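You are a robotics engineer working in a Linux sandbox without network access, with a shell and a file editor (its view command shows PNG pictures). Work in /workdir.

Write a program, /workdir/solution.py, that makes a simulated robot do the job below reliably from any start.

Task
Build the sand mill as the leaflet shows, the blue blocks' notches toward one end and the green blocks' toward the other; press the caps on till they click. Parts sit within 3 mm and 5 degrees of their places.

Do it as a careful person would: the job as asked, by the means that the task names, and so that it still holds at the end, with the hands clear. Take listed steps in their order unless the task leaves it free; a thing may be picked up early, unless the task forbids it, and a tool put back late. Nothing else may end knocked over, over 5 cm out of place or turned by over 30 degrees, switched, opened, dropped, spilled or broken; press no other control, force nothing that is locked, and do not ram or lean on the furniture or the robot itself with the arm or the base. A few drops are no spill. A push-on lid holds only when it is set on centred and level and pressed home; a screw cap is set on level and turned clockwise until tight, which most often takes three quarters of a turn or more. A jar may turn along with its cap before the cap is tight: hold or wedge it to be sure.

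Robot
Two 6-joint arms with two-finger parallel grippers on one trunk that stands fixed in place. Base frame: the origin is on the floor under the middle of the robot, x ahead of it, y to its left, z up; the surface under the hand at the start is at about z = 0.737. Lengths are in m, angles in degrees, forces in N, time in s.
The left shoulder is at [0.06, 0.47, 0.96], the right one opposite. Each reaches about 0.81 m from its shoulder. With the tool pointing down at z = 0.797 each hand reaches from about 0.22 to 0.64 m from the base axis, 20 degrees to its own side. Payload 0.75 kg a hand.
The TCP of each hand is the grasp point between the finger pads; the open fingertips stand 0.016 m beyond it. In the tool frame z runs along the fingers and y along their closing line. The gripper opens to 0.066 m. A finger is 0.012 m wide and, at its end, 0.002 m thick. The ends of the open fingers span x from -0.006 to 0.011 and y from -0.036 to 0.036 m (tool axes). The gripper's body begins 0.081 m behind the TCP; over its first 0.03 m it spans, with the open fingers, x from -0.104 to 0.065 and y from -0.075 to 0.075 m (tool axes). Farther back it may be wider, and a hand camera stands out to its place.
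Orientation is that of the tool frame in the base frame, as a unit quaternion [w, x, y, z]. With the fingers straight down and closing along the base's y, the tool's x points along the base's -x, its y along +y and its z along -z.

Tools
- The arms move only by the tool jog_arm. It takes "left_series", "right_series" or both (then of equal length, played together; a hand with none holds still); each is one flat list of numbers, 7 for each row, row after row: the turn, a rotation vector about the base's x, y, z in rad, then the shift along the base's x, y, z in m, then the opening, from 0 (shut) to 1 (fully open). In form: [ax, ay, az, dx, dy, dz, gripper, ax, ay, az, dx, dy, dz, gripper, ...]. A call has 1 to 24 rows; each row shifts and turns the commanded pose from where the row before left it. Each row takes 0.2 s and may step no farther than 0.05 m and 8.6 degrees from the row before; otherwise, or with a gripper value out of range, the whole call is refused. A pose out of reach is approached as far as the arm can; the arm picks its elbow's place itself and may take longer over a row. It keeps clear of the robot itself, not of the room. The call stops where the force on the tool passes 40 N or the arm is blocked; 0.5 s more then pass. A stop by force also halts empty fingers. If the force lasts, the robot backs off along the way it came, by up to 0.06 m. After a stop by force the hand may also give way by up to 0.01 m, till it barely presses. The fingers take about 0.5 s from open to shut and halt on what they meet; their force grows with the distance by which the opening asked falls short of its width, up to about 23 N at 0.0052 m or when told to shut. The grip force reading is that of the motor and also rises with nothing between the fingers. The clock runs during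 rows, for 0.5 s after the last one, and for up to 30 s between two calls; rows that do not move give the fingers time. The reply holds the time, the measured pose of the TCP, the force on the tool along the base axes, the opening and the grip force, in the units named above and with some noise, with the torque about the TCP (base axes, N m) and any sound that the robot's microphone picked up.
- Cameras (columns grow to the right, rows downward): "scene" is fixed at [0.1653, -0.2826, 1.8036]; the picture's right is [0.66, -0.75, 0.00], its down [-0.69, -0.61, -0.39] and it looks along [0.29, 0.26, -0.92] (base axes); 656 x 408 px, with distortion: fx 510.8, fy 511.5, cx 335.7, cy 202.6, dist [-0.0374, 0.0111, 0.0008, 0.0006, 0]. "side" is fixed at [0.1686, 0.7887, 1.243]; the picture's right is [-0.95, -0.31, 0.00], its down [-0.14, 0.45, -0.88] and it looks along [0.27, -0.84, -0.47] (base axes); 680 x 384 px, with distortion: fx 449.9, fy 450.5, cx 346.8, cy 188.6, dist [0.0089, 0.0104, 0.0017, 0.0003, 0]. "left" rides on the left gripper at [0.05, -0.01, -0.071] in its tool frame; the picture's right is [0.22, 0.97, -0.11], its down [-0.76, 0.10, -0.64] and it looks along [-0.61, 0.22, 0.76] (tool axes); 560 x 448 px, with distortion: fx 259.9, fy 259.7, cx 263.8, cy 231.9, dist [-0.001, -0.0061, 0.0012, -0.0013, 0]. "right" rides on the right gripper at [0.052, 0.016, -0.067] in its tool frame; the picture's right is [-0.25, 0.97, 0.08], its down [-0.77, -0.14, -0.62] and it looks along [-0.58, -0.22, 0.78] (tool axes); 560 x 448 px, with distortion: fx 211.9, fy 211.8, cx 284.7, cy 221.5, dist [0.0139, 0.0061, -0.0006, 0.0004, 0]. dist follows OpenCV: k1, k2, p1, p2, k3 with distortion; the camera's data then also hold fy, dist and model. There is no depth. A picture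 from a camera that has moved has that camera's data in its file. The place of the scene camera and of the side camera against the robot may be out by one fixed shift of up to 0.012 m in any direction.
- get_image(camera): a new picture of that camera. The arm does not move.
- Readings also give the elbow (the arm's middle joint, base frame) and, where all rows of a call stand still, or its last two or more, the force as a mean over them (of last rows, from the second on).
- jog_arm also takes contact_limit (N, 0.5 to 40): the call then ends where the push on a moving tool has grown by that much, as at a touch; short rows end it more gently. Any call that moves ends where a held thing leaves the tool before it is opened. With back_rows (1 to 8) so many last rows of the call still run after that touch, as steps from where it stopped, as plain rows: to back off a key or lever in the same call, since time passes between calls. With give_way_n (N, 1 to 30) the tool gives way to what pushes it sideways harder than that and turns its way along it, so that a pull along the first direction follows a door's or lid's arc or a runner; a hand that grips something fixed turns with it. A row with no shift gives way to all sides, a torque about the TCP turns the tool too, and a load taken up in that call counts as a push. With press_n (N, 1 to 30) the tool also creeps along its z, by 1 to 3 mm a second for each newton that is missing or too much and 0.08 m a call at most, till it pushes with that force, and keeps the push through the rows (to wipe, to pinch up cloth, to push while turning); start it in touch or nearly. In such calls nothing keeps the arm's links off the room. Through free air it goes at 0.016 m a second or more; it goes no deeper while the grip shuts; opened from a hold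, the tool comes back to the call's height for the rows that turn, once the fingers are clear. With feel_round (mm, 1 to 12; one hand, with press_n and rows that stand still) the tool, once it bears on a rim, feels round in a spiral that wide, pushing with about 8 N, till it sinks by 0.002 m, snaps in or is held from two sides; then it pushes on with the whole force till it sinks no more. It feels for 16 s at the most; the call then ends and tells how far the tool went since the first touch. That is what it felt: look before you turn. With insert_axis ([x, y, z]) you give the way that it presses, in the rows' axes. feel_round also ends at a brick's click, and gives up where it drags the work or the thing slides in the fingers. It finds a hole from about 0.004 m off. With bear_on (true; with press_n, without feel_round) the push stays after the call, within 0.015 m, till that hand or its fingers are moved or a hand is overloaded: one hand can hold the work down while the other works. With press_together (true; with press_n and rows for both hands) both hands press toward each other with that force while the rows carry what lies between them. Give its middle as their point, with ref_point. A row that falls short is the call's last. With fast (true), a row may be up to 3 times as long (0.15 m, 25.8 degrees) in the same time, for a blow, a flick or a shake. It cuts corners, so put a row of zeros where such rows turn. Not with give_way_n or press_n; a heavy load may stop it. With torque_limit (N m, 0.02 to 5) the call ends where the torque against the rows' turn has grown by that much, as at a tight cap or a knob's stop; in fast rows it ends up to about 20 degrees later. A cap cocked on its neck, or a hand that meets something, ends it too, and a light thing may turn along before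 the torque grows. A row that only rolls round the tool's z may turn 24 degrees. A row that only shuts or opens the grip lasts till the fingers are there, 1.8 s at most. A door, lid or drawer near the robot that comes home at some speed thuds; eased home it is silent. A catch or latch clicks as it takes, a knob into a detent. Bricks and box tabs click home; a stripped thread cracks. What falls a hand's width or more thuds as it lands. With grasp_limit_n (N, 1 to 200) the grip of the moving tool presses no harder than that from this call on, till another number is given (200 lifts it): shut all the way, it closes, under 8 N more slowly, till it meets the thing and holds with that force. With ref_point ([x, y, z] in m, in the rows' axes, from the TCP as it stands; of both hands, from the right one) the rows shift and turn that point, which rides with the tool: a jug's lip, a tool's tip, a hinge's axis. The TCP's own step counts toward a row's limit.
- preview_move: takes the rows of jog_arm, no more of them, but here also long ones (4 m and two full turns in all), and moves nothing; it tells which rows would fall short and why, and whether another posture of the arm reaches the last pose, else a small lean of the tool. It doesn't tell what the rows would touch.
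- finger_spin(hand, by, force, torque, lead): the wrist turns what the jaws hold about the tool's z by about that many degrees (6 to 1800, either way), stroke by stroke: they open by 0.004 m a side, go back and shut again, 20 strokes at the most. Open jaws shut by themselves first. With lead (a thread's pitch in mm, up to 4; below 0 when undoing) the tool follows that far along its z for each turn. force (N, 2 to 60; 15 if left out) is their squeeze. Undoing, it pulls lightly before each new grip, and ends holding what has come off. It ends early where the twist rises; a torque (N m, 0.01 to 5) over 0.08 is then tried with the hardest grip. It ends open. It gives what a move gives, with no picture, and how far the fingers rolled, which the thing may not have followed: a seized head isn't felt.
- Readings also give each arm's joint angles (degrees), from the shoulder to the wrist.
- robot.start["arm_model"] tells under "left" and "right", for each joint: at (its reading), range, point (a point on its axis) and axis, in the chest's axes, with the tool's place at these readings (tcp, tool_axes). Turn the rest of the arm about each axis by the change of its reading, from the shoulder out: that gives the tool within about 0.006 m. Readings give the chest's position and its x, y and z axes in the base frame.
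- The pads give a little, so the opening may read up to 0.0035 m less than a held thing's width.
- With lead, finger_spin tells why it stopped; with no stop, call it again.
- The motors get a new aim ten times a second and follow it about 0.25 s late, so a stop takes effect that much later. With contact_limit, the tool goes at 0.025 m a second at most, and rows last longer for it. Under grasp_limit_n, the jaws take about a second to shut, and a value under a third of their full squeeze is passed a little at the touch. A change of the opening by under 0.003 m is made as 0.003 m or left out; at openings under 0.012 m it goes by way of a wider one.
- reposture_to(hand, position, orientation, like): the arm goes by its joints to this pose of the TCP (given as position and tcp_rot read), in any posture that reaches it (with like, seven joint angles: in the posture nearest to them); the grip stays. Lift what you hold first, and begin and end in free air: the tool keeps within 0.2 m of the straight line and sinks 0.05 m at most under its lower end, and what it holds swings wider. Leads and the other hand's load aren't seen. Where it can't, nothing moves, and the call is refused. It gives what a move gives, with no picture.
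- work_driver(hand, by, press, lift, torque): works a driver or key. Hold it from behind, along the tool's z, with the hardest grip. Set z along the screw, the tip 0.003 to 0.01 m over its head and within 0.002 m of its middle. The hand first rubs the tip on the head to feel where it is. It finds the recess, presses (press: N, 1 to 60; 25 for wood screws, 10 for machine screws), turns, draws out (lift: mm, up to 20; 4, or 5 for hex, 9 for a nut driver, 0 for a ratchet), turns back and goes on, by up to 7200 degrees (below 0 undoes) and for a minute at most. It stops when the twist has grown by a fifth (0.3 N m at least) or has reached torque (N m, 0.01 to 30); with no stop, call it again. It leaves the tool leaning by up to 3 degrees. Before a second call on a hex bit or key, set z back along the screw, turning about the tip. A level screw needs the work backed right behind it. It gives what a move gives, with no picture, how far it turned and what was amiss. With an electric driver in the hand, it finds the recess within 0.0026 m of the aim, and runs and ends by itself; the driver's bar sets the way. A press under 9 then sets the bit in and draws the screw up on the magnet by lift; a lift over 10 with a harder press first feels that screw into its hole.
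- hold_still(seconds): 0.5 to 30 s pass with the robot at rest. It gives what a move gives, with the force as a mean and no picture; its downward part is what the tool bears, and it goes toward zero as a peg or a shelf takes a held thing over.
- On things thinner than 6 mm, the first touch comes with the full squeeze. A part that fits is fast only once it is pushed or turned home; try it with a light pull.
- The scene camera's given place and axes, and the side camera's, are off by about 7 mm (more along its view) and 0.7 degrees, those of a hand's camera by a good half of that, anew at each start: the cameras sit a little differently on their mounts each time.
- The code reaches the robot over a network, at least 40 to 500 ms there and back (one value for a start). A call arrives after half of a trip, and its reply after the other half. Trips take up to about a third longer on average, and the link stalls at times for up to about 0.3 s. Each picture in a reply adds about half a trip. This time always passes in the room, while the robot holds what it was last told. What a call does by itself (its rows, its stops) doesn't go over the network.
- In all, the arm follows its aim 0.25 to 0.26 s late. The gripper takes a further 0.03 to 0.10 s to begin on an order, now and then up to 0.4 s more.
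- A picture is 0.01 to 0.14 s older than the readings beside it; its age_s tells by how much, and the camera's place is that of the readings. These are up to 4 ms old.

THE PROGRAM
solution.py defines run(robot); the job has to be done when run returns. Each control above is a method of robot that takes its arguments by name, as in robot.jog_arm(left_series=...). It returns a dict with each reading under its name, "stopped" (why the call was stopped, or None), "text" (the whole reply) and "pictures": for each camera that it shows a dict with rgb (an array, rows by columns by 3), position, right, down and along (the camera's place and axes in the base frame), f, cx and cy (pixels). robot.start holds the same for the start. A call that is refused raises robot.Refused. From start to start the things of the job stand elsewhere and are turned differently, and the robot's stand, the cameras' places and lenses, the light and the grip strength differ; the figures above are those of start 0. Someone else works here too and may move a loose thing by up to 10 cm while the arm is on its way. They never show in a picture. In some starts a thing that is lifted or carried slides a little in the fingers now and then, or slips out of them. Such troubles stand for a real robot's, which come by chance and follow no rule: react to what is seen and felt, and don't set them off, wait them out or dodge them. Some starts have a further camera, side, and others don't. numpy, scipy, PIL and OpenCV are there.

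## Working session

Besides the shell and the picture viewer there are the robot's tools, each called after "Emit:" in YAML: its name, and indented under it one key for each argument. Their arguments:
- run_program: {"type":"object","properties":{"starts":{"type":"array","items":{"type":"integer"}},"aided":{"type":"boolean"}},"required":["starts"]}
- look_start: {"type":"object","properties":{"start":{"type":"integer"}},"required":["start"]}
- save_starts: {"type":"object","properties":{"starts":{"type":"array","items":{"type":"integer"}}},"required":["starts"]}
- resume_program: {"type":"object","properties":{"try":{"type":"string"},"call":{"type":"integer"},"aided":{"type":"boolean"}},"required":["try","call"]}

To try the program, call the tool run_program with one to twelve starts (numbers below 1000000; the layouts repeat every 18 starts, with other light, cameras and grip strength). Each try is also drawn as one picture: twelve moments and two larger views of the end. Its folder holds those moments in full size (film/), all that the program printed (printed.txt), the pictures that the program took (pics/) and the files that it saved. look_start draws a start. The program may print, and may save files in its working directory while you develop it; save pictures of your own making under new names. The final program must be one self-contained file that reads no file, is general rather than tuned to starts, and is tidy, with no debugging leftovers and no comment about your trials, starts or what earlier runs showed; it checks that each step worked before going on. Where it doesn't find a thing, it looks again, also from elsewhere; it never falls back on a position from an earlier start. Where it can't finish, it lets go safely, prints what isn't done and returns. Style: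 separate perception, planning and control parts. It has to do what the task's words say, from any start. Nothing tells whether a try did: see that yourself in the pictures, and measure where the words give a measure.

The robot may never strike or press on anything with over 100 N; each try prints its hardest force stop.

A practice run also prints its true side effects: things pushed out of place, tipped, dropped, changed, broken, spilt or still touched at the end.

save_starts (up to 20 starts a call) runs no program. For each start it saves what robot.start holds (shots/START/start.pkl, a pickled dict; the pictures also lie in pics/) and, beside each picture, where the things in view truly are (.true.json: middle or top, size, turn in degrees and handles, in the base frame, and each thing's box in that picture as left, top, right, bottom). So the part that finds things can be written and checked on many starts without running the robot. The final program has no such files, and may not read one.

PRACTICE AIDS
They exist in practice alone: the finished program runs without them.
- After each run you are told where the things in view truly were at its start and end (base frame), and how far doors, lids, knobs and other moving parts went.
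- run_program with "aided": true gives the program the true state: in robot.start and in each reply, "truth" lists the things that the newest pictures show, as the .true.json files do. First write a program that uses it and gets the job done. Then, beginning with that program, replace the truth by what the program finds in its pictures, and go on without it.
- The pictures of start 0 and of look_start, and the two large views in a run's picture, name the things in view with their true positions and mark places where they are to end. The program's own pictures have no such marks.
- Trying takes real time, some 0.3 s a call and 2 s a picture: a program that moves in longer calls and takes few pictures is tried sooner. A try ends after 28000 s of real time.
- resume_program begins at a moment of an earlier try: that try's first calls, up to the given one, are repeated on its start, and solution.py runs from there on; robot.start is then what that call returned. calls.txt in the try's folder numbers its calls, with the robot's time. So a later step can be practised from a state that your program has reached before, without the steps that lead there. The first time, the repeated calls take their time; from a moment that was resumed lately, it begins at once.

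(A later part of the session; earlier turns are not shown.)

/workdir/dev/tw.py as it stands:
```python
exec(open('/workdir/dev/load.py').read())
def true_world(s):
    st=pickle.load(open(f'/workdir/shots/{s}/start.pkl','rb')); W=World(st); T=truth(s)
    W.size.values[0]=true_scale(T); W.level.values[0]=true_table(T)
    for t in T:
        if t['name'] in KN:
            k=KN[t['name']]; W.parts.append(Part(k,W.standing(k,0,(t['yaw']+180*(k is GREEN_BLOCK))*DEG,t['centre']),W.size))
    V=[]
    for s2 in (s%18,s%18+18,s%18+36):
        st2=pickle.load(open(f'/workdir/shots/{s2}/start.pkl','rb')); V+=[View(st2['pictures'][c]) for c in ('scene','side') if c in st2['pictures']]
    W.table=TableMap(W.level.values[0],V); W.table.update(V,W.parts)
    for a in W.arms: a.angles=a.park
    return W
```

```bash
cd /workdir && sed -n '176,300p' src/45_world.py | sed '/    def track/,/    def refit/d'; grep -n "likeness(\|PAINTS\|View(" src/*.py dev/load.py dev/tw.py dev/common.py | cut -c1-140
```

```text
        height = np.full(spots.shape[:-1] + (1,), self.level.values[0] + rest[2, 3] * self.scale)
        return pose(turn(2, yaws) @ rest[:3, :3], np.concatenate([spots, height], -1))

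    def stance_of(self, part):
        rests = np.array([self.standing(part.kind, stance, 0.0, (0, 0)) for stance in range(len(part.kind.stances))])
        return int(norm(rests[:, 2] - part.frame[2]).argmin())

    def stands(self, part, turns, shifts):
        """The belief that a part rests near where it is now thought to."""
        if part.stance is None:
            return near_pose(part, part.frame, spreads(turns, shifts))
        yaw, spot = heading(part.frame @ inverse(part.kind.stances[part.stance])), part.frame[:3, 3]
        spread = spreads(np.array([0.1, 0.1, turns]), np.array([shifts, shifts, 0.3]))
        return Belief([part, self.level, self.size],
                      lambda: twist_between(part.frame, self.standing(part.kind, part.stance, yaw, spot)) / spread)

    def floors(self, kind):
        """The heights over the table at which a part may have come to rest. A cap is small enough to lie on the mill."""
        tops = [PLATE_TOP] + [BRIDGE_TOP for part in self.of_kind(BRIDGE) if part.seat]
        return [0.0] + [top * MM * self.scale for top in tops if kind is CAP]

    def guesses(self, kind, stance, views, count=5, floor=0.0):
        """The poses in which a part would best fill a space of its colour that has bare table around it."""
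        if kind in WHEELS and stance == 0:
            for rest, x in itertools.product(self.of_kind(WHEEL_REST), REST_SLOTS):
                yield self.standing(kind, 0, heading(rest.frame), rest.place(np.array([[x * MM, 0, 0]]))[0])
        cell, (low, high) = self.SEARCH_CELL, self.SEARCH_AREA
        skin = carry(kind.stances[stance], kind.coat) * self.scale
        ring = ring_around(carry(kind.stances[stance], kind.shape.corners) * self.scale, 15 * MM)
        yaws = kind.yaws(stance, 10)
        cells = np.append(((high - low) / cell).astype(int), round(skin[:, 2].max() / cell) + 1)
        places = np.moveaxis(np.indices(cells, np.float32), 0, -1) * cell + np.append(low, self.level.values + floor)
        votes, voters, bare = np.zeros(cells, np.float32), 0.5, np.zeros(cells[:2], np.float32)
        for view in views:
            unclaimed = 1 - view.covered([part for part in self.parts if look_alike(part.kind.paint, kind.paint)], 2)
            vote = view.sample((view.paint_map(kind.paint) - 0.6 * view.paint_map(TABLE) + 1) * unclaimed, places)
            votes, voters = votes + vote - (vote > 0), voters + (vote > 0)
            bare = np.maximum(bare, view.sample(view.bare_table(), places[:, :, 0]))
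        for part in self.parts:
            bare[part.distance(places[:, :, 0]) < 25 * MM] = 1
        votes = votes / voters * (not floor or self.base.distance(places[:, :, :1] - floor * UP) < cell)
        spots = np.argwhere(ndimage.maximum_filter(votes.max(2), 5) > 0.2)

        def means(grid, points):
            padded = np.pad(grid, ((30, 30), (30, 30), (0, 0)))
            strides = np.array(padded.strides) // padded.itemsize
            offsets = np.round(carry(pose(turn(2, yaws)), points) / cell).astype(int) @ strides
            return np.array([padded.take(((spots + 30) @ strides[:2])[:, None] + turned).mean(1) for turned in offsets])

        around = np.maximum(bare[..., None], 0.6 * (1 - votes[..., :1].clip(0)))
        filled = means(votes, skin).clip(0)
        scores = filled * means(around, ring) ** 2
        for _ in range(count):
            if scores.max(initial=0) < 0.03:
                return
            near = norm(spots - spots[scores.max(0).argmax()]) * cell < 0.4 * np.ptp(skin[:, :2], axis=0).max() + cell
            local, scores[:, near] = scores * filled ** 2 * near, 0
            for _ in yaws[:8 if kind is CAP else 3]:
                turned, spot = np.unravel_index(local.argmax(), local.shape)
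                yield shifted(self.standing(kind, stance, yaws[turned], low + spots[spot] * cell), floor * UP)
                local[abs(wrap(yaws - yaws[turned], yaws[-1] + 10 * DEG)) < 25 * DEG] = 0

    def candidates(self, kind, views, guesses=None, doubt=(0.3, 1.5)):
        """Unknown parts of a kind that the views show near some stances and poses, with their outlines; the best first."""
        found = []
        for stance, frame in guesses or ((0, frame) for frame in self.guesses(kind, 0, views)):
            part = Part(kind, frame, self.size, stance)
            if any(norm(part.middle - other.middle) > 80 * MM and outlines[0].match() > 0.75 for other, outlines in found):
                continue
            seeing = [copy.copy(view) for view in self.seeing(part, views, 0.1 if guesses else 0.25)[:4]]
            beliefs = [self.stands(part, 15, 15)] + [near_pose(view, view.frame, spreads(*doubt)) for view in seeing]
            spans = [view.focal[0] * norm(kind.shape.high - kind.shape.low) / norm(part.middle - view.frame[:3, 3])
                     for view in seeing]
            reaches = np.geomspace(np.clip(max(spans, default=0) / 8, 10, 30), 2, 6)
            outlines = fit([(view, part) for view in seeing], self.parts, beliefs, reaches)
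            if kind is CAP and stance is None and part.middle[2] < self.level.values[0] + 17 * MM:
                continue    # on the table, a cap has nothing to lean on
            if any(outline.match() > 0.55 and painted(outline.view, part, self.parts) > 0.6 for outline in outlines):
                found.append((part, outlines))
        return sorted(found, key=lambda each: 0.04 * (each[0].stance is None) - support(each[1]))

    def seeing(self, part, views, share=0.25):
        """The views that show a part's colour where it is, those that show most of it first."""
        places = part.place(part.kind.coat)
        shares = [view.sample(view.paint_map(part.kind.paint), places).mean() for view in views]
        areas = [(view.focal[0] / norm(part.middle - view.frame[:3, 3])) ** 2 for view in views]
        return [views[k] for k in np.argsort(np.multiply(shares, areas))[::-1] if shares[k] > share]

    def discover(self, kind, views, guesses=None, most=4):
        """Add the parts of a kind that are still missing, as far as the views show them."""
        for _ in range(min(most, kind.count - len(self.of_kind(kind)))):
            found = [part for part, _ in self.candidates(kind, views, guesses)
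                     if sum(np.mean(other.distance(part.place(kind.coat)) < 0) for other in self.parts) < 0.15]
            if not found:
                return
            part = found[0]
            part.frame = shifted(part.frame, max(self.level.values[0] - part.place(part.shape.corners)[:, 2].min(), 0.0) * UP)
            if kind in BLOCKS and notch_evidence(part, views, self.parts) < 0:
                part.frame = part.frame @ pose(turn(2, np.pi))
                part.stance = part.stance and self.stance_of(part)
            self.parts.append(part)
            self.note_if_seated(part)

    def likely_spots(self, kind, views):
        """The middles of the likeliest places of a missing part."""
        spots, stances = [], range(1 if kind is CAP else len(kind.stances))
        for count, floor, stance in itertools.product((1, 2), self.floors(kind), stances):
            for frame in self.guesses(kind, stance, views, count, floor):
                middle = Body(kind.shape, frame, self.size).middle
                if all(norm(middle - spot) > 50 * MM for spot in spots):
                    spots.append(middle)
        return spots[:3]

    def rediscover(self, kind, views, hints):
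        """Like discover, for parts that may lie in any stance, on other things, or near some hinted poses."""
        if kind is BASE:
            return self.rediscover_mill(views)
        guesses, known = [], len(self.parts)
        for floor, stance in itertools.product(self.floors(kind), range(len(kind.stances))):
            frames = list(self.guesses(kind, stance, views, 2, floor))
            guesses += [(stance, frame) for frame in frames if not floor]
            hints = hints + frames
        self.discover(kind, views, guesses + [(None, frame) for frame in hints], 1)
        return len(self.parts) > known

src/25_colours.py:8:PAINTS = np.array([
src/25_colours.py:44:def likeness(colours, paint, table):
src/25_colours.py:47:    hue, spread, palest, glaring, deepest, darkest, lightest = np.moveaxis(PAINTS[paint], -1, 0)
src/30_views.py:7:class View(Posed):
src/30_views.py:62:            self.paint_maps[paint] = (likeness(smooth, paint, self.table_tint) * self.clear).astype(np.float16)
src/30_views.py:173:            alike = likeness(beside, np.where(known, paint, opposite)[:, None], view.table_tint)
src/40_kinematics.py:68:        self.lens = View(start["pictures"][name])
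src/45_world.py:160:        view = View(picture, self.tints[camera][:9])
src/45_world.py:488:        view = View(picture)
dev/tw.py:10:        st2=pickle.load(open(f'/workdir/shots/{s2}/start.pkl','rb')); V+=[View(st2['pictures'][c]) for c in ('scene','side') if
```

```bash
cd /workdir && sed -n '301,424p' src/45_world.py | sed '/    def track/,/    def refit/d'
```

```text
    def rediscover_mill(self, views):
        base, parts = self.base, self.parts
        solids = [Solid(carry(part.seat.pose(1.0), solid.corners) / MM, solid.paint)
                  for part in parts if part.seat for solid in part.shape.solids]
        self.parts = [part for part in parts if part is not base and not part.seat]
        mill = Kind("mill", Shape(BASE.shape.solids + solids), WOOD, 1, spins(2, 1), [])
        found = self.candidates(mill, views, [(0, frame) for frame in [base.frame, *self.guesses(mill, 0, views)]])
        self.parts = parts
        if found:
            base.frame = nearest(found[0][0].frame @ BASE.symmetries, base.frame)
            self.carry_loads()
        return bool(found)

    def audit(self, views):
        """Count those things as lost in whose place a view shows bare table."""
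        for view in views:
            bare = view.bare_table()
            for part in self.loose() + [self.base]:
                seen = view.sample(bare, in_sight(view, part, self.parts))
                if seen.sum() > 0.4 * len(seen) + 15:
                    self.lose(part)

        """Fit a part from one guessed pose after the other, and keep the best. False if the views bear out none."""
        def assume(frame, slacks):
            part.frame = frame
            for arm, slack in zip(self.arms, slacks):
                arm.slack = slack
                if arm.load is part:
                    arm.hold = inverse(arm.tool()) @ frame

        before, results = (part.frame, [arm.slack for arm in self.arms]), []
        for guess in guesses:
            assume(guess, before[1])
            matches = self.track(views, [part], WIDE)[part]
            results.append((matches, (part.frame, [arm.slack for arm in self.arms])))
            if min(matches) > 0.55:
                break
        matches, found = max(results, key=lambda result: np.mean(result[0]) + 0.1 * (result is results[0]))
        assume(*(found if borne_out(part, matches) else before))
        return borne_out(part, matches)

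    def find_hold(self, arm, views):
        """Fit the part in a hand, which may have slid down or swung about the pinch."""
        self.carry_loads()
        swings = (0,) if arm.load.kind in WHEELS + (CAP,) else (0, -15, 15, -30, 30, -45, 45, -60, 60, -80, 80)
        drops = (0,) if arm.load.kind is CAP else (0, 8, 16)
        return self.refit(views, arm.load, [
            shifted(arm.tool() @ pose(turn(1, swing * DEG), PINCH) @ shifted(arm.hold, -PINCH), -drop * MM * UP)
            for swing in swings for drop in drops[:3 if abs(swing) < 40 else 1]])

    def calibration_beliefs(self, views):
        beliefs = [near_values(self.size, 1.0, 0.06), near_values(self.level, TABLE_LEVEL, 10 * MM)]
        beliefs += [near_values(arm.errors, 0.0, arm.ERROR_SPREADS) for arm in self.arms]
        return beliefs + [on_arm(view) if view.arm else near_pose(view, view.frame, spreads(1, 8)) for view in views]

    def register(self, views):
        """Find the base in each view by itself, and from that a first calibration of arms and cameras."""
        sights = {view: found[0] for view in views if (found := self.candidates(BASE, [view], doubt=(4, 15)))}
        if not all(any(view.arm is arm for view in sights) for arm in self.arms):
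            return False
        poses = np.array([part.frame for part, _ in sights.values()])
        apart = norm(poses[:, None, :3, 3] - poses[:, :3, 3]) + 0.2 * abs(wrap(heading(poses)[:, None] - heading(poses), np.pi))
        base = Part(BASE, poses[apart.clip(0, 0.1).sum(1).argmin()], self.size)
        beliefs = self.calibration_beliefs(views) + [self.stands(base, 10, 40)]
        sightings = [sighted(base, view, inverse(outline.view.frame) @ nearest(part.frame @ BASE.symmetries, base.frame))
                     for view, (part, (outline,)) in sights.items()
                     if norm(part.middle - base.middle) < 0.1 and abs(wrap(heading(part.frame) - heading(base.frame), np.pi)) < 15 * DEG]
        while sightings:
            fit([], [], beliefs + sightings, (1, 1))
            worst = max(sightings, key=lambda sighting: norm(sighting.misses()))
            if norm(worst.misses()) < 5:
                break
            sightings.remove(worst)
        self.parts = [base]
        return True

    def calibrate(self, views):
        """Fit the arms' errors, the cameras, the table's level, the kit's size and all parts together."""
        for view in (view for view in views if not view.arm and len(self.parts) > 1):
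            fit([(view, part) for part in self.parts], self.parts, [near_pose(view, view.frame, spreads(1, 8))], (12, 8, 4, 2))
        pairs = [(view, part) for part in self.parts for view in self.seeing(part, views)]
        for reaches in ((5, 3), (2, 2)):
            beliefs = self.calibration_beliefs(views) + [self.stands(part, 10, 20) for part in self.parts]
            pairs = [(outline.view, outline.body) for outline in fit(pairs, self.parts, beliefs, reaches)
                     if outline.match() > 0.4]


def support(outlines):
    """The share of some outlines' borders that the pictures bear out; low also if there are few."""
    confirmed = np.concatenate([outline.confirmed() for outline in outlines])
    return confirmed.sum() / (len(confirmed) + 80)


def borne_out(part, matches):
    """Whether some view shows a part well enough where it is thought to be. Wheels and caps show few clear edges."""
    return max(matches) > (0.3 if part.kind in WHEELS + (CAP,) else 0.47)
```

```bash
cd /workdir && ls src dev && wc -l src/* && cat src/25_colours* && cat src/30_views*
```

```text
dev:
armerr.py
armerr2.py
boot.py
build.py
cam.py
col2.py
col3.py
colours.py
common.py
dr.sh
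drop.json
drop.py
ed.py
exp_cam.py
exp_desc.py
exp_fric.py
exp_fric2.py
exp_nudge.py
exp_survey.py
fit_base.py
fit_fingers.py
fit_hand.py
fit_parts.py
fit_parts2.py
fit_parts3.py
fp0.py
fric.py
fv.py
hooks.py
joints.py
kin0.py
lg.sh
lib0.py
load.py
mkcache.py
mkworld.py
mont.py
ov.py
par.sh
plot.py
pshapes.py
resume.py
show.py
sim.py
sum.py
svy.py
t_bias.py
t_cap.py
t_caps.py
t_col.py
t_fall.py
t_fall2.py
t_far.py
t_fix.py
t_hue.py
t_match.py
t_mem.py
t_miss.py
t_notch.py
t_nudge.py
t_plan.py
t_red.py
t_reg.py
t_reg2.py
t_seat.py
t_survey.py
t_tint.py
trk.py
tw.py

src:
10_geometry.py
20_shapes.py
22_kinds.py
25_colours.py
30_views.py
40_kinematics.py
45_world.py
50_planning.py
55_planner.py
60_control.py
70_crew.py
75_handling.py
80_job.py
   224 src/10_geometry.py
   106 src/20_shapes.py
   171 src/22_kinds.py
    57 src/25_colours.py
   274 src/30_views.py
   115 src/40_kinematics.py
   498 src/45_world.py
   433 src/50_planning.py
    50 src/55_planner.py
   123 src/60_control.py
   158 src/70_crew.py
   312 src/75_handling.py
    43 src/80_job.py
  2564 total


# =====================================================================================
# Perception: colours, told relative to the table top so that a camera's cast drops out
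# =====================================================================================

TABLE_TINT = np.array([-0.19, -0.05, 4.94], np.float32)
PAINTS = np.array([
    # hue, its half range, least saturation, the same in glare, most saturation, least and most brightness
    (144, 26, 0.31, 0.19, 9.00, -3.0, 1.0),    # blue
    (226, 20, 0.36, 0.28, 9.00, -3.0, 1.0),    # green
    (62, 32, 0.26, 0.26, 9.00, -3.0, 1.0),     # purple
    (-10, 38, 0.58, 0.58, 9.00, -3.0, 1.0),    # red
    (-78, 17, 0.42, 0.42, 9.00, -3.0, 1.0),    # yellow
    (-35, 35, 0.48, 0.48, 9.00, -3.0, 1.0),    # orange
    (-20, 100, -1.0, -1.0, 0.23, -0.7, 2.0),   # white
    (-60, 26, 0.17, 0.17, 0.75, -1.2, 1.0),    # wood
    (-47, 24, 0.30, 0.30, 1.05, -2.2, 0.3),    # brown
    (0, 360, -1.0, -1.0, 0.30, -9.0, -0.55),   # black
    (0, 360, -1.0, -1.0, 9.00, -9.0, -0.2),    # hole
    (195, 26, 0.10, 0.10, 0.30, -1.0, 0.5),    # table
    (0, 360, -1.0, -1.0, 9.00, -9.0, 9.0),     # other
], np.float32)


def tint(colours):
    """Log red / green, log blue / green and log brightness."""
    logs = np.log(colours + np.float32(10))
    return np.stack([logs[..., 0] - logs[..., 1], logs[..., 2] - logs[..., 1], logs.mean(-1)], -1)


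def table_tint(colours, earlier):
    """The commonest tint among colours that may be the table's. A camera's earlier findings narrow the search."""
    usual = np.median(earlier, 0) if len(earlier) > 2 else TABLE_TINT
    tints = tint(colours)
    tints = tints[(norm((tints - usual)[:, :2]) < (0.07 if len(earlier) > 2 else 0.23)) & (tints[:, 2] > 4.1)
                  & (tints[:, 0] + tints[:, 1] < -0.02)]
    if len(tints) < 30:
        return usual
    alike = norm(tints[::5, None, :2] - tints[:, :2]) < 0.04
    return np.median(tints[alike[alike.sum(1).argmax()]], 0)


def likeness(colours, paint, table):
    """From 0 to 1, how much the colours look like the paint."""
    red, blue, light = np.moveaxis(tint(colours) - np.append(0.85 * (table - TABLE_TINT)[:2], table[2]), -1, 0)
    hue, spread, palest, glaring, deepest, darkest, lightest = np.moveaxis(PAINTS[paint], -1, 0)
    palest = palest + (glaring - palest) * np.clip((light + 0.4) / 0.4, 0, 1)
    depth = np.hypot(red, blue)
    margin = np.minimum.reduce([
        np.maximum((spread - abs(wrap(np.degrees(np.arctan2(blue, red)) - hue, 360))) / 12, (0.09 - depth) / 0.05),
        (depth - palest) / 0.1, (deepest - depth) / 0.1, (light - darkest) / 0.3, (lightest - light) / 0.3])
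    return np.clip(margin + 0.5, 0, 1)


def look_alike(paint, other):
    return paint == other or {paint, other} in ({ORANGE, RED}, {ORANGE, BROWN}, {ORANGE, WOOD}, {WOOD, BROWN}, {WOOD, YELLOW})


# =====================================================================================
# Perception: pictures, and fitting the shapes to their edges
# =====================================================================================

class View(Posed):
    """A picture with its lens and the pose of its camera (x right, y down, z ahead)."""

    def __init__(self, picture, earlier_tints=()):
        axes = np.stack([picture[name] for name in ("right", "down", "along")], 1)
        super().__init__(pose(Rotation.from_matrix(axes).as_matrix(), picture["position"]))
        self.image = picture["rgb"].astype(np.float32)
        self.size = np.array(self.image.shape[1::-1])
        self.focal = np.array([picture["f"], picture.get("fy", picture["f"])])
        self.middle = np.array([picture["cx"], picture["cy"]])
        self.distortion = np.array(picture.get("dist", np.zeros(5)), float)
        self.clear = np.ones(self.image.shape[:2], np.uint8)
        self.table_tint = table_tint(self._over_table(), earlier_tints)
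        self.paint_maps = {}
        self.robot = []                   # the robot's bodies when the picture was taken
        self.arm = self.angles = None     # the arm that bore the camera, and its readings then

    def _over_table(self):
        """A sample of the colours seen toward the middle of the table."""
        pixels = np.mgrid[4:self.size[0]:8, 4:self.size[1]:8].reshape(2, -1).T
        eye, rays = self.frame[:3, 3], self.rays(pixels)
        x, y, _ = (eye + rays * (eye[2] - TABLE_LEVEL) / np.maximum(-rays[:, 2:], 1e-3)).T
        columns, rows = pixels[(x > 0.22) & (x < 0.68) & (abs(y) < 0.55)].T
        return self.image[rows, columns]

    def project(self, points):
        """Pixels of points in the base frame; far outside the picture for those behind it."""
        local = (points - self.frame[:3, 3]) @ self.frame[:3, :3]
        flat = local[..., :2] / np.maximum(local[..., 2:], 1e-4)
        x, y = flat[..., 0], flat[..., 1]
        k1, k2, p1, p2, k3 = self.distortion
        r2 = x * x + y * y
        bend = flat * (r2 * (k1 + r2 * (k2 + r2 * k3)))[..., None] + np.stack(
            [2 * p1 * x * y + p2 * (r2 + 2 * x * x), p1 * (r2 + 2 * y * y) + 2 * p2 * x * y], -1)
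        return (flat + bend * (r2 < 3.5)[..., None]) * self.focal + self.middle

    def rays(self, pixels):
        flat = (np.asarray(pixels, float).reshape(-1, 1, 2) - self.middle) / self.focal
        flat = cv2.undistortPoints(flat, np.eye(3), self.distortion)[:, 0]
        return unit(np.column_stack([flat, np.ones(len(flat))])) @ self.frame[:3, :3].T

    def shows(self, pixels):
        """Which pixels lie in the picture, clear of the camera's own fingers."""
        inside = np.all((pixels > 3) & (pixels < self.size - 4), -1)
        index = np.where(inside[..., None], pixels + 0.5, 0).astype(int)
        return inside & (self.clear[index[..., 1], index[..., 0]] > 0)

    def colours(self, pixels):
        return cv2.remap(self.image, pixels.astype(np.float32), None, cv2.INTER_CUBIC,
                         borderMode=cv2.BORDER_REPLICATE).clip(0, 255)

    def paint_map(self, paint):
        """From 0 to 1, where the picture shows the paint."""
        if paint not in self.paint_maps:
            smooth = cv2.GaussianBlur(self.image, (0, 0), 0.7)
            self.paint_maps[paint] = (likeness(smooth, paint, self.table_tint) * self.clear).astype(np.float16)
        return self.paint_maps[paint]

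    def bare_table(self):
        return cv2.erode((self.paint_map(TABLE) > 0.4).astype(np.uint8), np.ones((3, 3), np.uint8))

    def sample(self, picture, points):
        """A map's values where points appear; 0 for those that don't."""
        pixels = self.project(points)
        shown = self.shows(pixels)
        index = np.where(shown[..., None], pixels + 0.5, 0).astype(int)
        return picture[index[..., 1], index[..., 0]].astype(np.float32) * shown

    def covered(self, bodies, margin):
        """The pixels that bodies cover, and so many more around them."""
        mask = np.zeros(self.image.shape[:2], np.uint8)
        for body in bodies:
            for solid in body.shape.solids:
                pixels = self.project(body.place(solid.corners)).clip(-20000, 20000)
                if abs(pixels).max() < 20000:
                    cv2.fillConvexPoly(mask, cv2.convexHull(pixels.round().astype(np.int32)), 1)
        return cv2.dilate(mask, np.ones((2 * margin + 1,) * 2, np.uint8))


def trace(bodies, origin, rays):
    """What each ray meets first: distance, index of the body, paint (-1: none) and normal."""
    depth = np.full(len(rays), np.inf)
    owner, paint = np.full((2, len(rays)), -1)
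    normal = np.zeros((len(rays), 3))
    for index, body in enumerate(bodies):
        axes = body.frame[:3, :3]
        start, local = (origin - body.frame[:3, 3]) @ axes / body.scale, rays @ axes
        offsets = np.array([solid.centre for solid in body.shape.solids]) - start
        radii = np.array([solid.radius for solid in body.shape.solids])
        along = (local @ offsets.T).max(0, initial=0.0)
        for solid in itertools.compress(body.shape.solids, norm(offsets) ** 2 - along ** 2 < radii ** 2):
            met, distance, face = solid.hit(start, local)
            first = distance * body.scale < depth[met]
            met = met[first]
            depth[met], normal[met] = distance[first] * body.scale, face[first] @ axes.T
            owner[met], paint[met] = index, solid.paint
    return depth, owner, paint, normal


class Outline:
    """Points along those edges of a body that a view should show, and where it shows them."""

    def __init__(self, view, body, bodies, spacing):
        self.view, self.body = view, body
        bodies = [body] + [other for other in bodies + view.robot if other is not body]
        self.points, self.tangents = self._sample(spacing)
        eye = view.frame[:3, 3]
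        sight = self.places() - eye
        across = unit(np.cross(sight, self.tangents @ body.frame[:3, :3].T)) * 0.6 / view.focal[0]
        rays = unit(np.vstack([unit(sight) - across, unit(sight) + across]))
        depth, owner, paint, normal = (np.stack(np.split(found, 2)) for found in trace(bodies, eye, rays))
        beyond = (depth - norm(sight)) / norm(sight) * view.focal[0]
        own = (owner == 0) & (abs(beyond) < 4)
        crease = np.sum(normal[0] * normal[1], 1) < 0.6
        step = (beyond.max(0) > 12) | (paint[0] != paint[1])
        keep = own.any(0) & (beyond.min(0) > -4) & (crease | step)
        keep &= ~np.isin(paint, (BLACK, OTHER)).all(0)
        self.points, self.tangents = self.points[keep], self.tangents[keep]
        self.paints, self.leniency = paint[:, keep], np.where(owner == 0, 0.05, 0.4)[:, keep]
        self.found, self.normals = np.zeros((2, len(self.points), 2))
        self.quality = np.zeros(len(self.points))

    def _sample(self, spacing):
        view, body = self.view, self.body
        solids = [solid for solid in body.shape.solids if solid.paint != OTHER]
        edges = np.vstack([solid.edges for solid in solids])
        normals = np.vstack([solid.edge_normals for solid in solids])
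        eye = (view.frame[:3, 3] - body.frame[:3, 3]) @ body.frame[:3, :3] / body.scale
        facing = np.einsum("ekj,ej->ek", normals, eye - edges[:, 0]) > 0
        sharp = np.sum(normals[:, 0] * normals[:, 1], 1) < 0.75
        edges = edges[(facing[:, 0] != facing[:, 1]) | (sharp & facing.any(1))]
        ranges = norm(edges - eye)
        spans = norm(np.diff(unit(edges - eye), axis=1)[:, 0]) * view.focal[0] / spacing
        ends = np.cumsum(spans)
        marks = np.arange(0.5, spans.sum(), max(1.0, spans.sum() * spacing / 2700))
        index = np.searchsorted(ends, marks)
        part = 1 - (ends[index] - marks) / spans[index]
        part = part * ranges[index, 0] / (part * ranges[index, 0] + (1 - part) * ranges[index, 1])
        runs = edges[index, 1] - edges[index, 0]
        points = edges[index, 0] + part[:, None] * runs
        shown = view.shows(view.project(body.place(points)))
        return points[shown], unit(runs[shown])

    def places(self):
        return self.body.place(self.points)

    def search(self, reach):
        """Look up to so many pixels across each edge for a step between the right colours."""
        if not len(self.points):
            return
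        view, places = self.view, self.places()
        pixels = view.project(places)
        along = unit(view.project(places + 1e-5 * self.tangents @ self.body.frame[:3, :3].T) - pixels)
        self.normals = np.column_stack([-along[:, 1], along[:, 0]])
        offsets = np.arange(-int(2 * reach) - 4, int(2 * reach) + 5) / 2
        line = pixels[:, None] + offsets[:, None] * self.normals[:, None]
        colour = np.mean([view.colours(line + side * along[:, None]) for side in (-1, 0, 1)], 0)
        change = colour[:, 2:] - colour[:, :-2]
        slope = np.sqrt((change @ (0.3, 0.59, 0.11)) ** 2 + 0.15 * np.sum(change ** 2, -1))
        before, here, after = slope[:, 2:-4], slope[:, 3:-3], slope[:, 4:-2]
        score = (here >= before) & (here > after) * view.shows(line[:, 4:-4])
        score = score * here ** 2 / (here ** 2 + 16) * (here / (here.max(1, keepdims=True) + 1e-6)) ** 0.5
        sides = colour[:, 1:-7], colour[:, 7:-1]
        for side, beside in enumerate(sides):
            paint, opposite = self.paints[side], self.paints[1 - side]
            known = (paint >= 0) & (paint != OTHER)
            alike = likeness(beside, np.where(known, paint, opposite)[:, None], view.table_tint)
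            alike = np.where(known[:, None], alike, 1 - alike)
            alike *= (paint != HOLE)[:, None] | (beside.sum(-1) < 0.75 * sides[1 - side].sum(-1))
            score = score * (alike + (1 - alike) * self.leniency[side][:, None])
        best = (score * np.exp(-0.5 * (offsets[4:-4] / reach) ** 2)).argmax(1)
        pick = np.arange(len(best)), best
        peak = (before - after)[pick] / np.minimum((before - 2 * here + after)[pick], -1e-6) / 4
        self.found = pixels + (offsets[4:-4][best] + peak.clip(-0.25, 0.25))[:, None] * self.normals
        self.quality = score[pick] * np.where(self.paints[0] == self.paints[1], 0.5, 1.0)

    def misses(self):
        return np.sum((self.found - self.view.project(self.places())) * self.normals, 1)

    def gradients(self):
        """How each point's pixel moves across its edge for a shift of the point."""
        local = (self.places() - self.view.frame[:3, 3]) @ self.view.frame[:3, :3]
        depth = np.maximum(local[:, 2:], 5 * MM)
        lateral = self.normals * self.view.focal / depth
        ahead = -np.sum(lateral * local[:, :2] / depth, 1)
        return np.column_stack([lateral, ahead]) @ self.view.frame[:3, :3].T

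    def confirmed(self):
        """For each point on a border between two colours, whether the picture bears it out."""
        borders = self.paints[0] != self.paints[1]
        leeway = 0.75 + 0.4 * MM * norm(self.gradients())
        return ((abs(self.misses()) < leeway) & (self.quality > 0.15))[borders]

    def match(self):
        """The share of the borders that the picture bears out; low also if there are few."""
        confirmed = self.confirmed()
        return confirmed.sum() / (len(confirmed) + 3)


class Belief:
    """What is known of some things besides the pictures: misses() should be about 0, give or take 1."""

    def __init__(self, things, misses):
        self.things, self.misses = things, misses

    def rows(self, slots, width):
        before = self.misses()
        rows = np.zeros((len(before), width))
        for thing in (thing for thing in self.things if thing in slots):
            for column, step in enumerate(1e-6 * np.eye(thing.freedom), slots[thing].start):
                thing.nudge(step)
                rows[:, column] = (before - self.misses()) / 1e-6
                thing.nudge(-step)
        return rows


def spreads(turns, shifts):
    return np.concatenate([np.ones(3) * turns * DEG, np.ones(3) * shifts * MM])


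def near_values(numbers, values, spread):
    return Belief([numbers], lambda: (values - numbers.values) / spread)


def near_pose(thing, frame, spread, anchor=None):
    """That a thing is near a pose, which may be given in an anchor's frame."""
    if anchor is None:
        return Belief([thing], lambda: twist_between(thing.frame, frame) / spread)
    return Belief([thing, anchor], lambda: twist_between(inverse(anchor.frame) @ thing.frame, frame) / spread)


def edge_rows(outline, slots, width, tolerance, focus):
    """An outline's least-squares rows. Stray points count little, and a long outline's errors are partly shared."""
    misses, gradients, places = outline.misses(), outline.gradients(), outline.places()
    stress = np.ones(len(places)) if focus is None else 0.03 + 1 / (1 + (norm(places - focus) / (35 * MM)) ** 4)
    noise = 0.9 * tolerance * np.sqrt(1 + stress.sum() / 100)
    weights = np.sqrt(outline.quality * stress) / (1 + (misses / tolerance) ** 2) / noise
    rows = np.zeros((len(misses), width))
    for thing, sign in ((outline.body, 1), (outline.view, -1)):
        if thing in slots:
            rows[:, slots[thing]] = sign * np.hstack([np.cross(places - thing.frame[:3, 3], gradients), gradients])
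    if outline.body.size in slots:
        rows[:, slots[outline.body.size].start] = np.sum(gradients * (places - outline.body.frame[:3, 3]), 1)
    return rows * weights[:, None], misses * weights


def fit(pairs, bodies, beliefs, reaches=(8, 4, 2), focus=None):
    """Change the first thing of each belief till the edges match for each pair of a view and a body.

    The bodies hide one another. With a focus, the edges near that point count most. Returns the pairs' outlines.
    """
    slots, width = {}, 0
    for thing in dict.fromkeys(belief.things[0] for belief in beliefs):
        slots[thing] = slice(width, width + thing.freedom)
        width += thing.freedom
    for reach in reaches:
        outlines = [Outline(view, body, bodies, 3.0 if focus is None and body.shape is not CAP.shape else 1.5) for view, body in pairs]
        for outline in outlines:
            outline.search(reach)
        known = np.vstack([belief.rows(slots, width) for belief in beliefs])
        for tolerance in reach * np.array([0.9, 0.6, 0.4, 0.3]):
            stiffness, pull = known.T @ known, known.T @ np.concatenate([belief.misses() for belief in beliefs])
            for rows, misses in (edge_rows(each, slots, width, tolerance, focus) for each in outlines if len(each.points)):
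                stiffness, pull = stiffness + rows.T @ rows, pull + rows.T @ misses
            step = np.linalg.solve(stiffness, pull)
            for thing, slot in slots.items():
                thing.nudge(step[slot])
    return outlines
```

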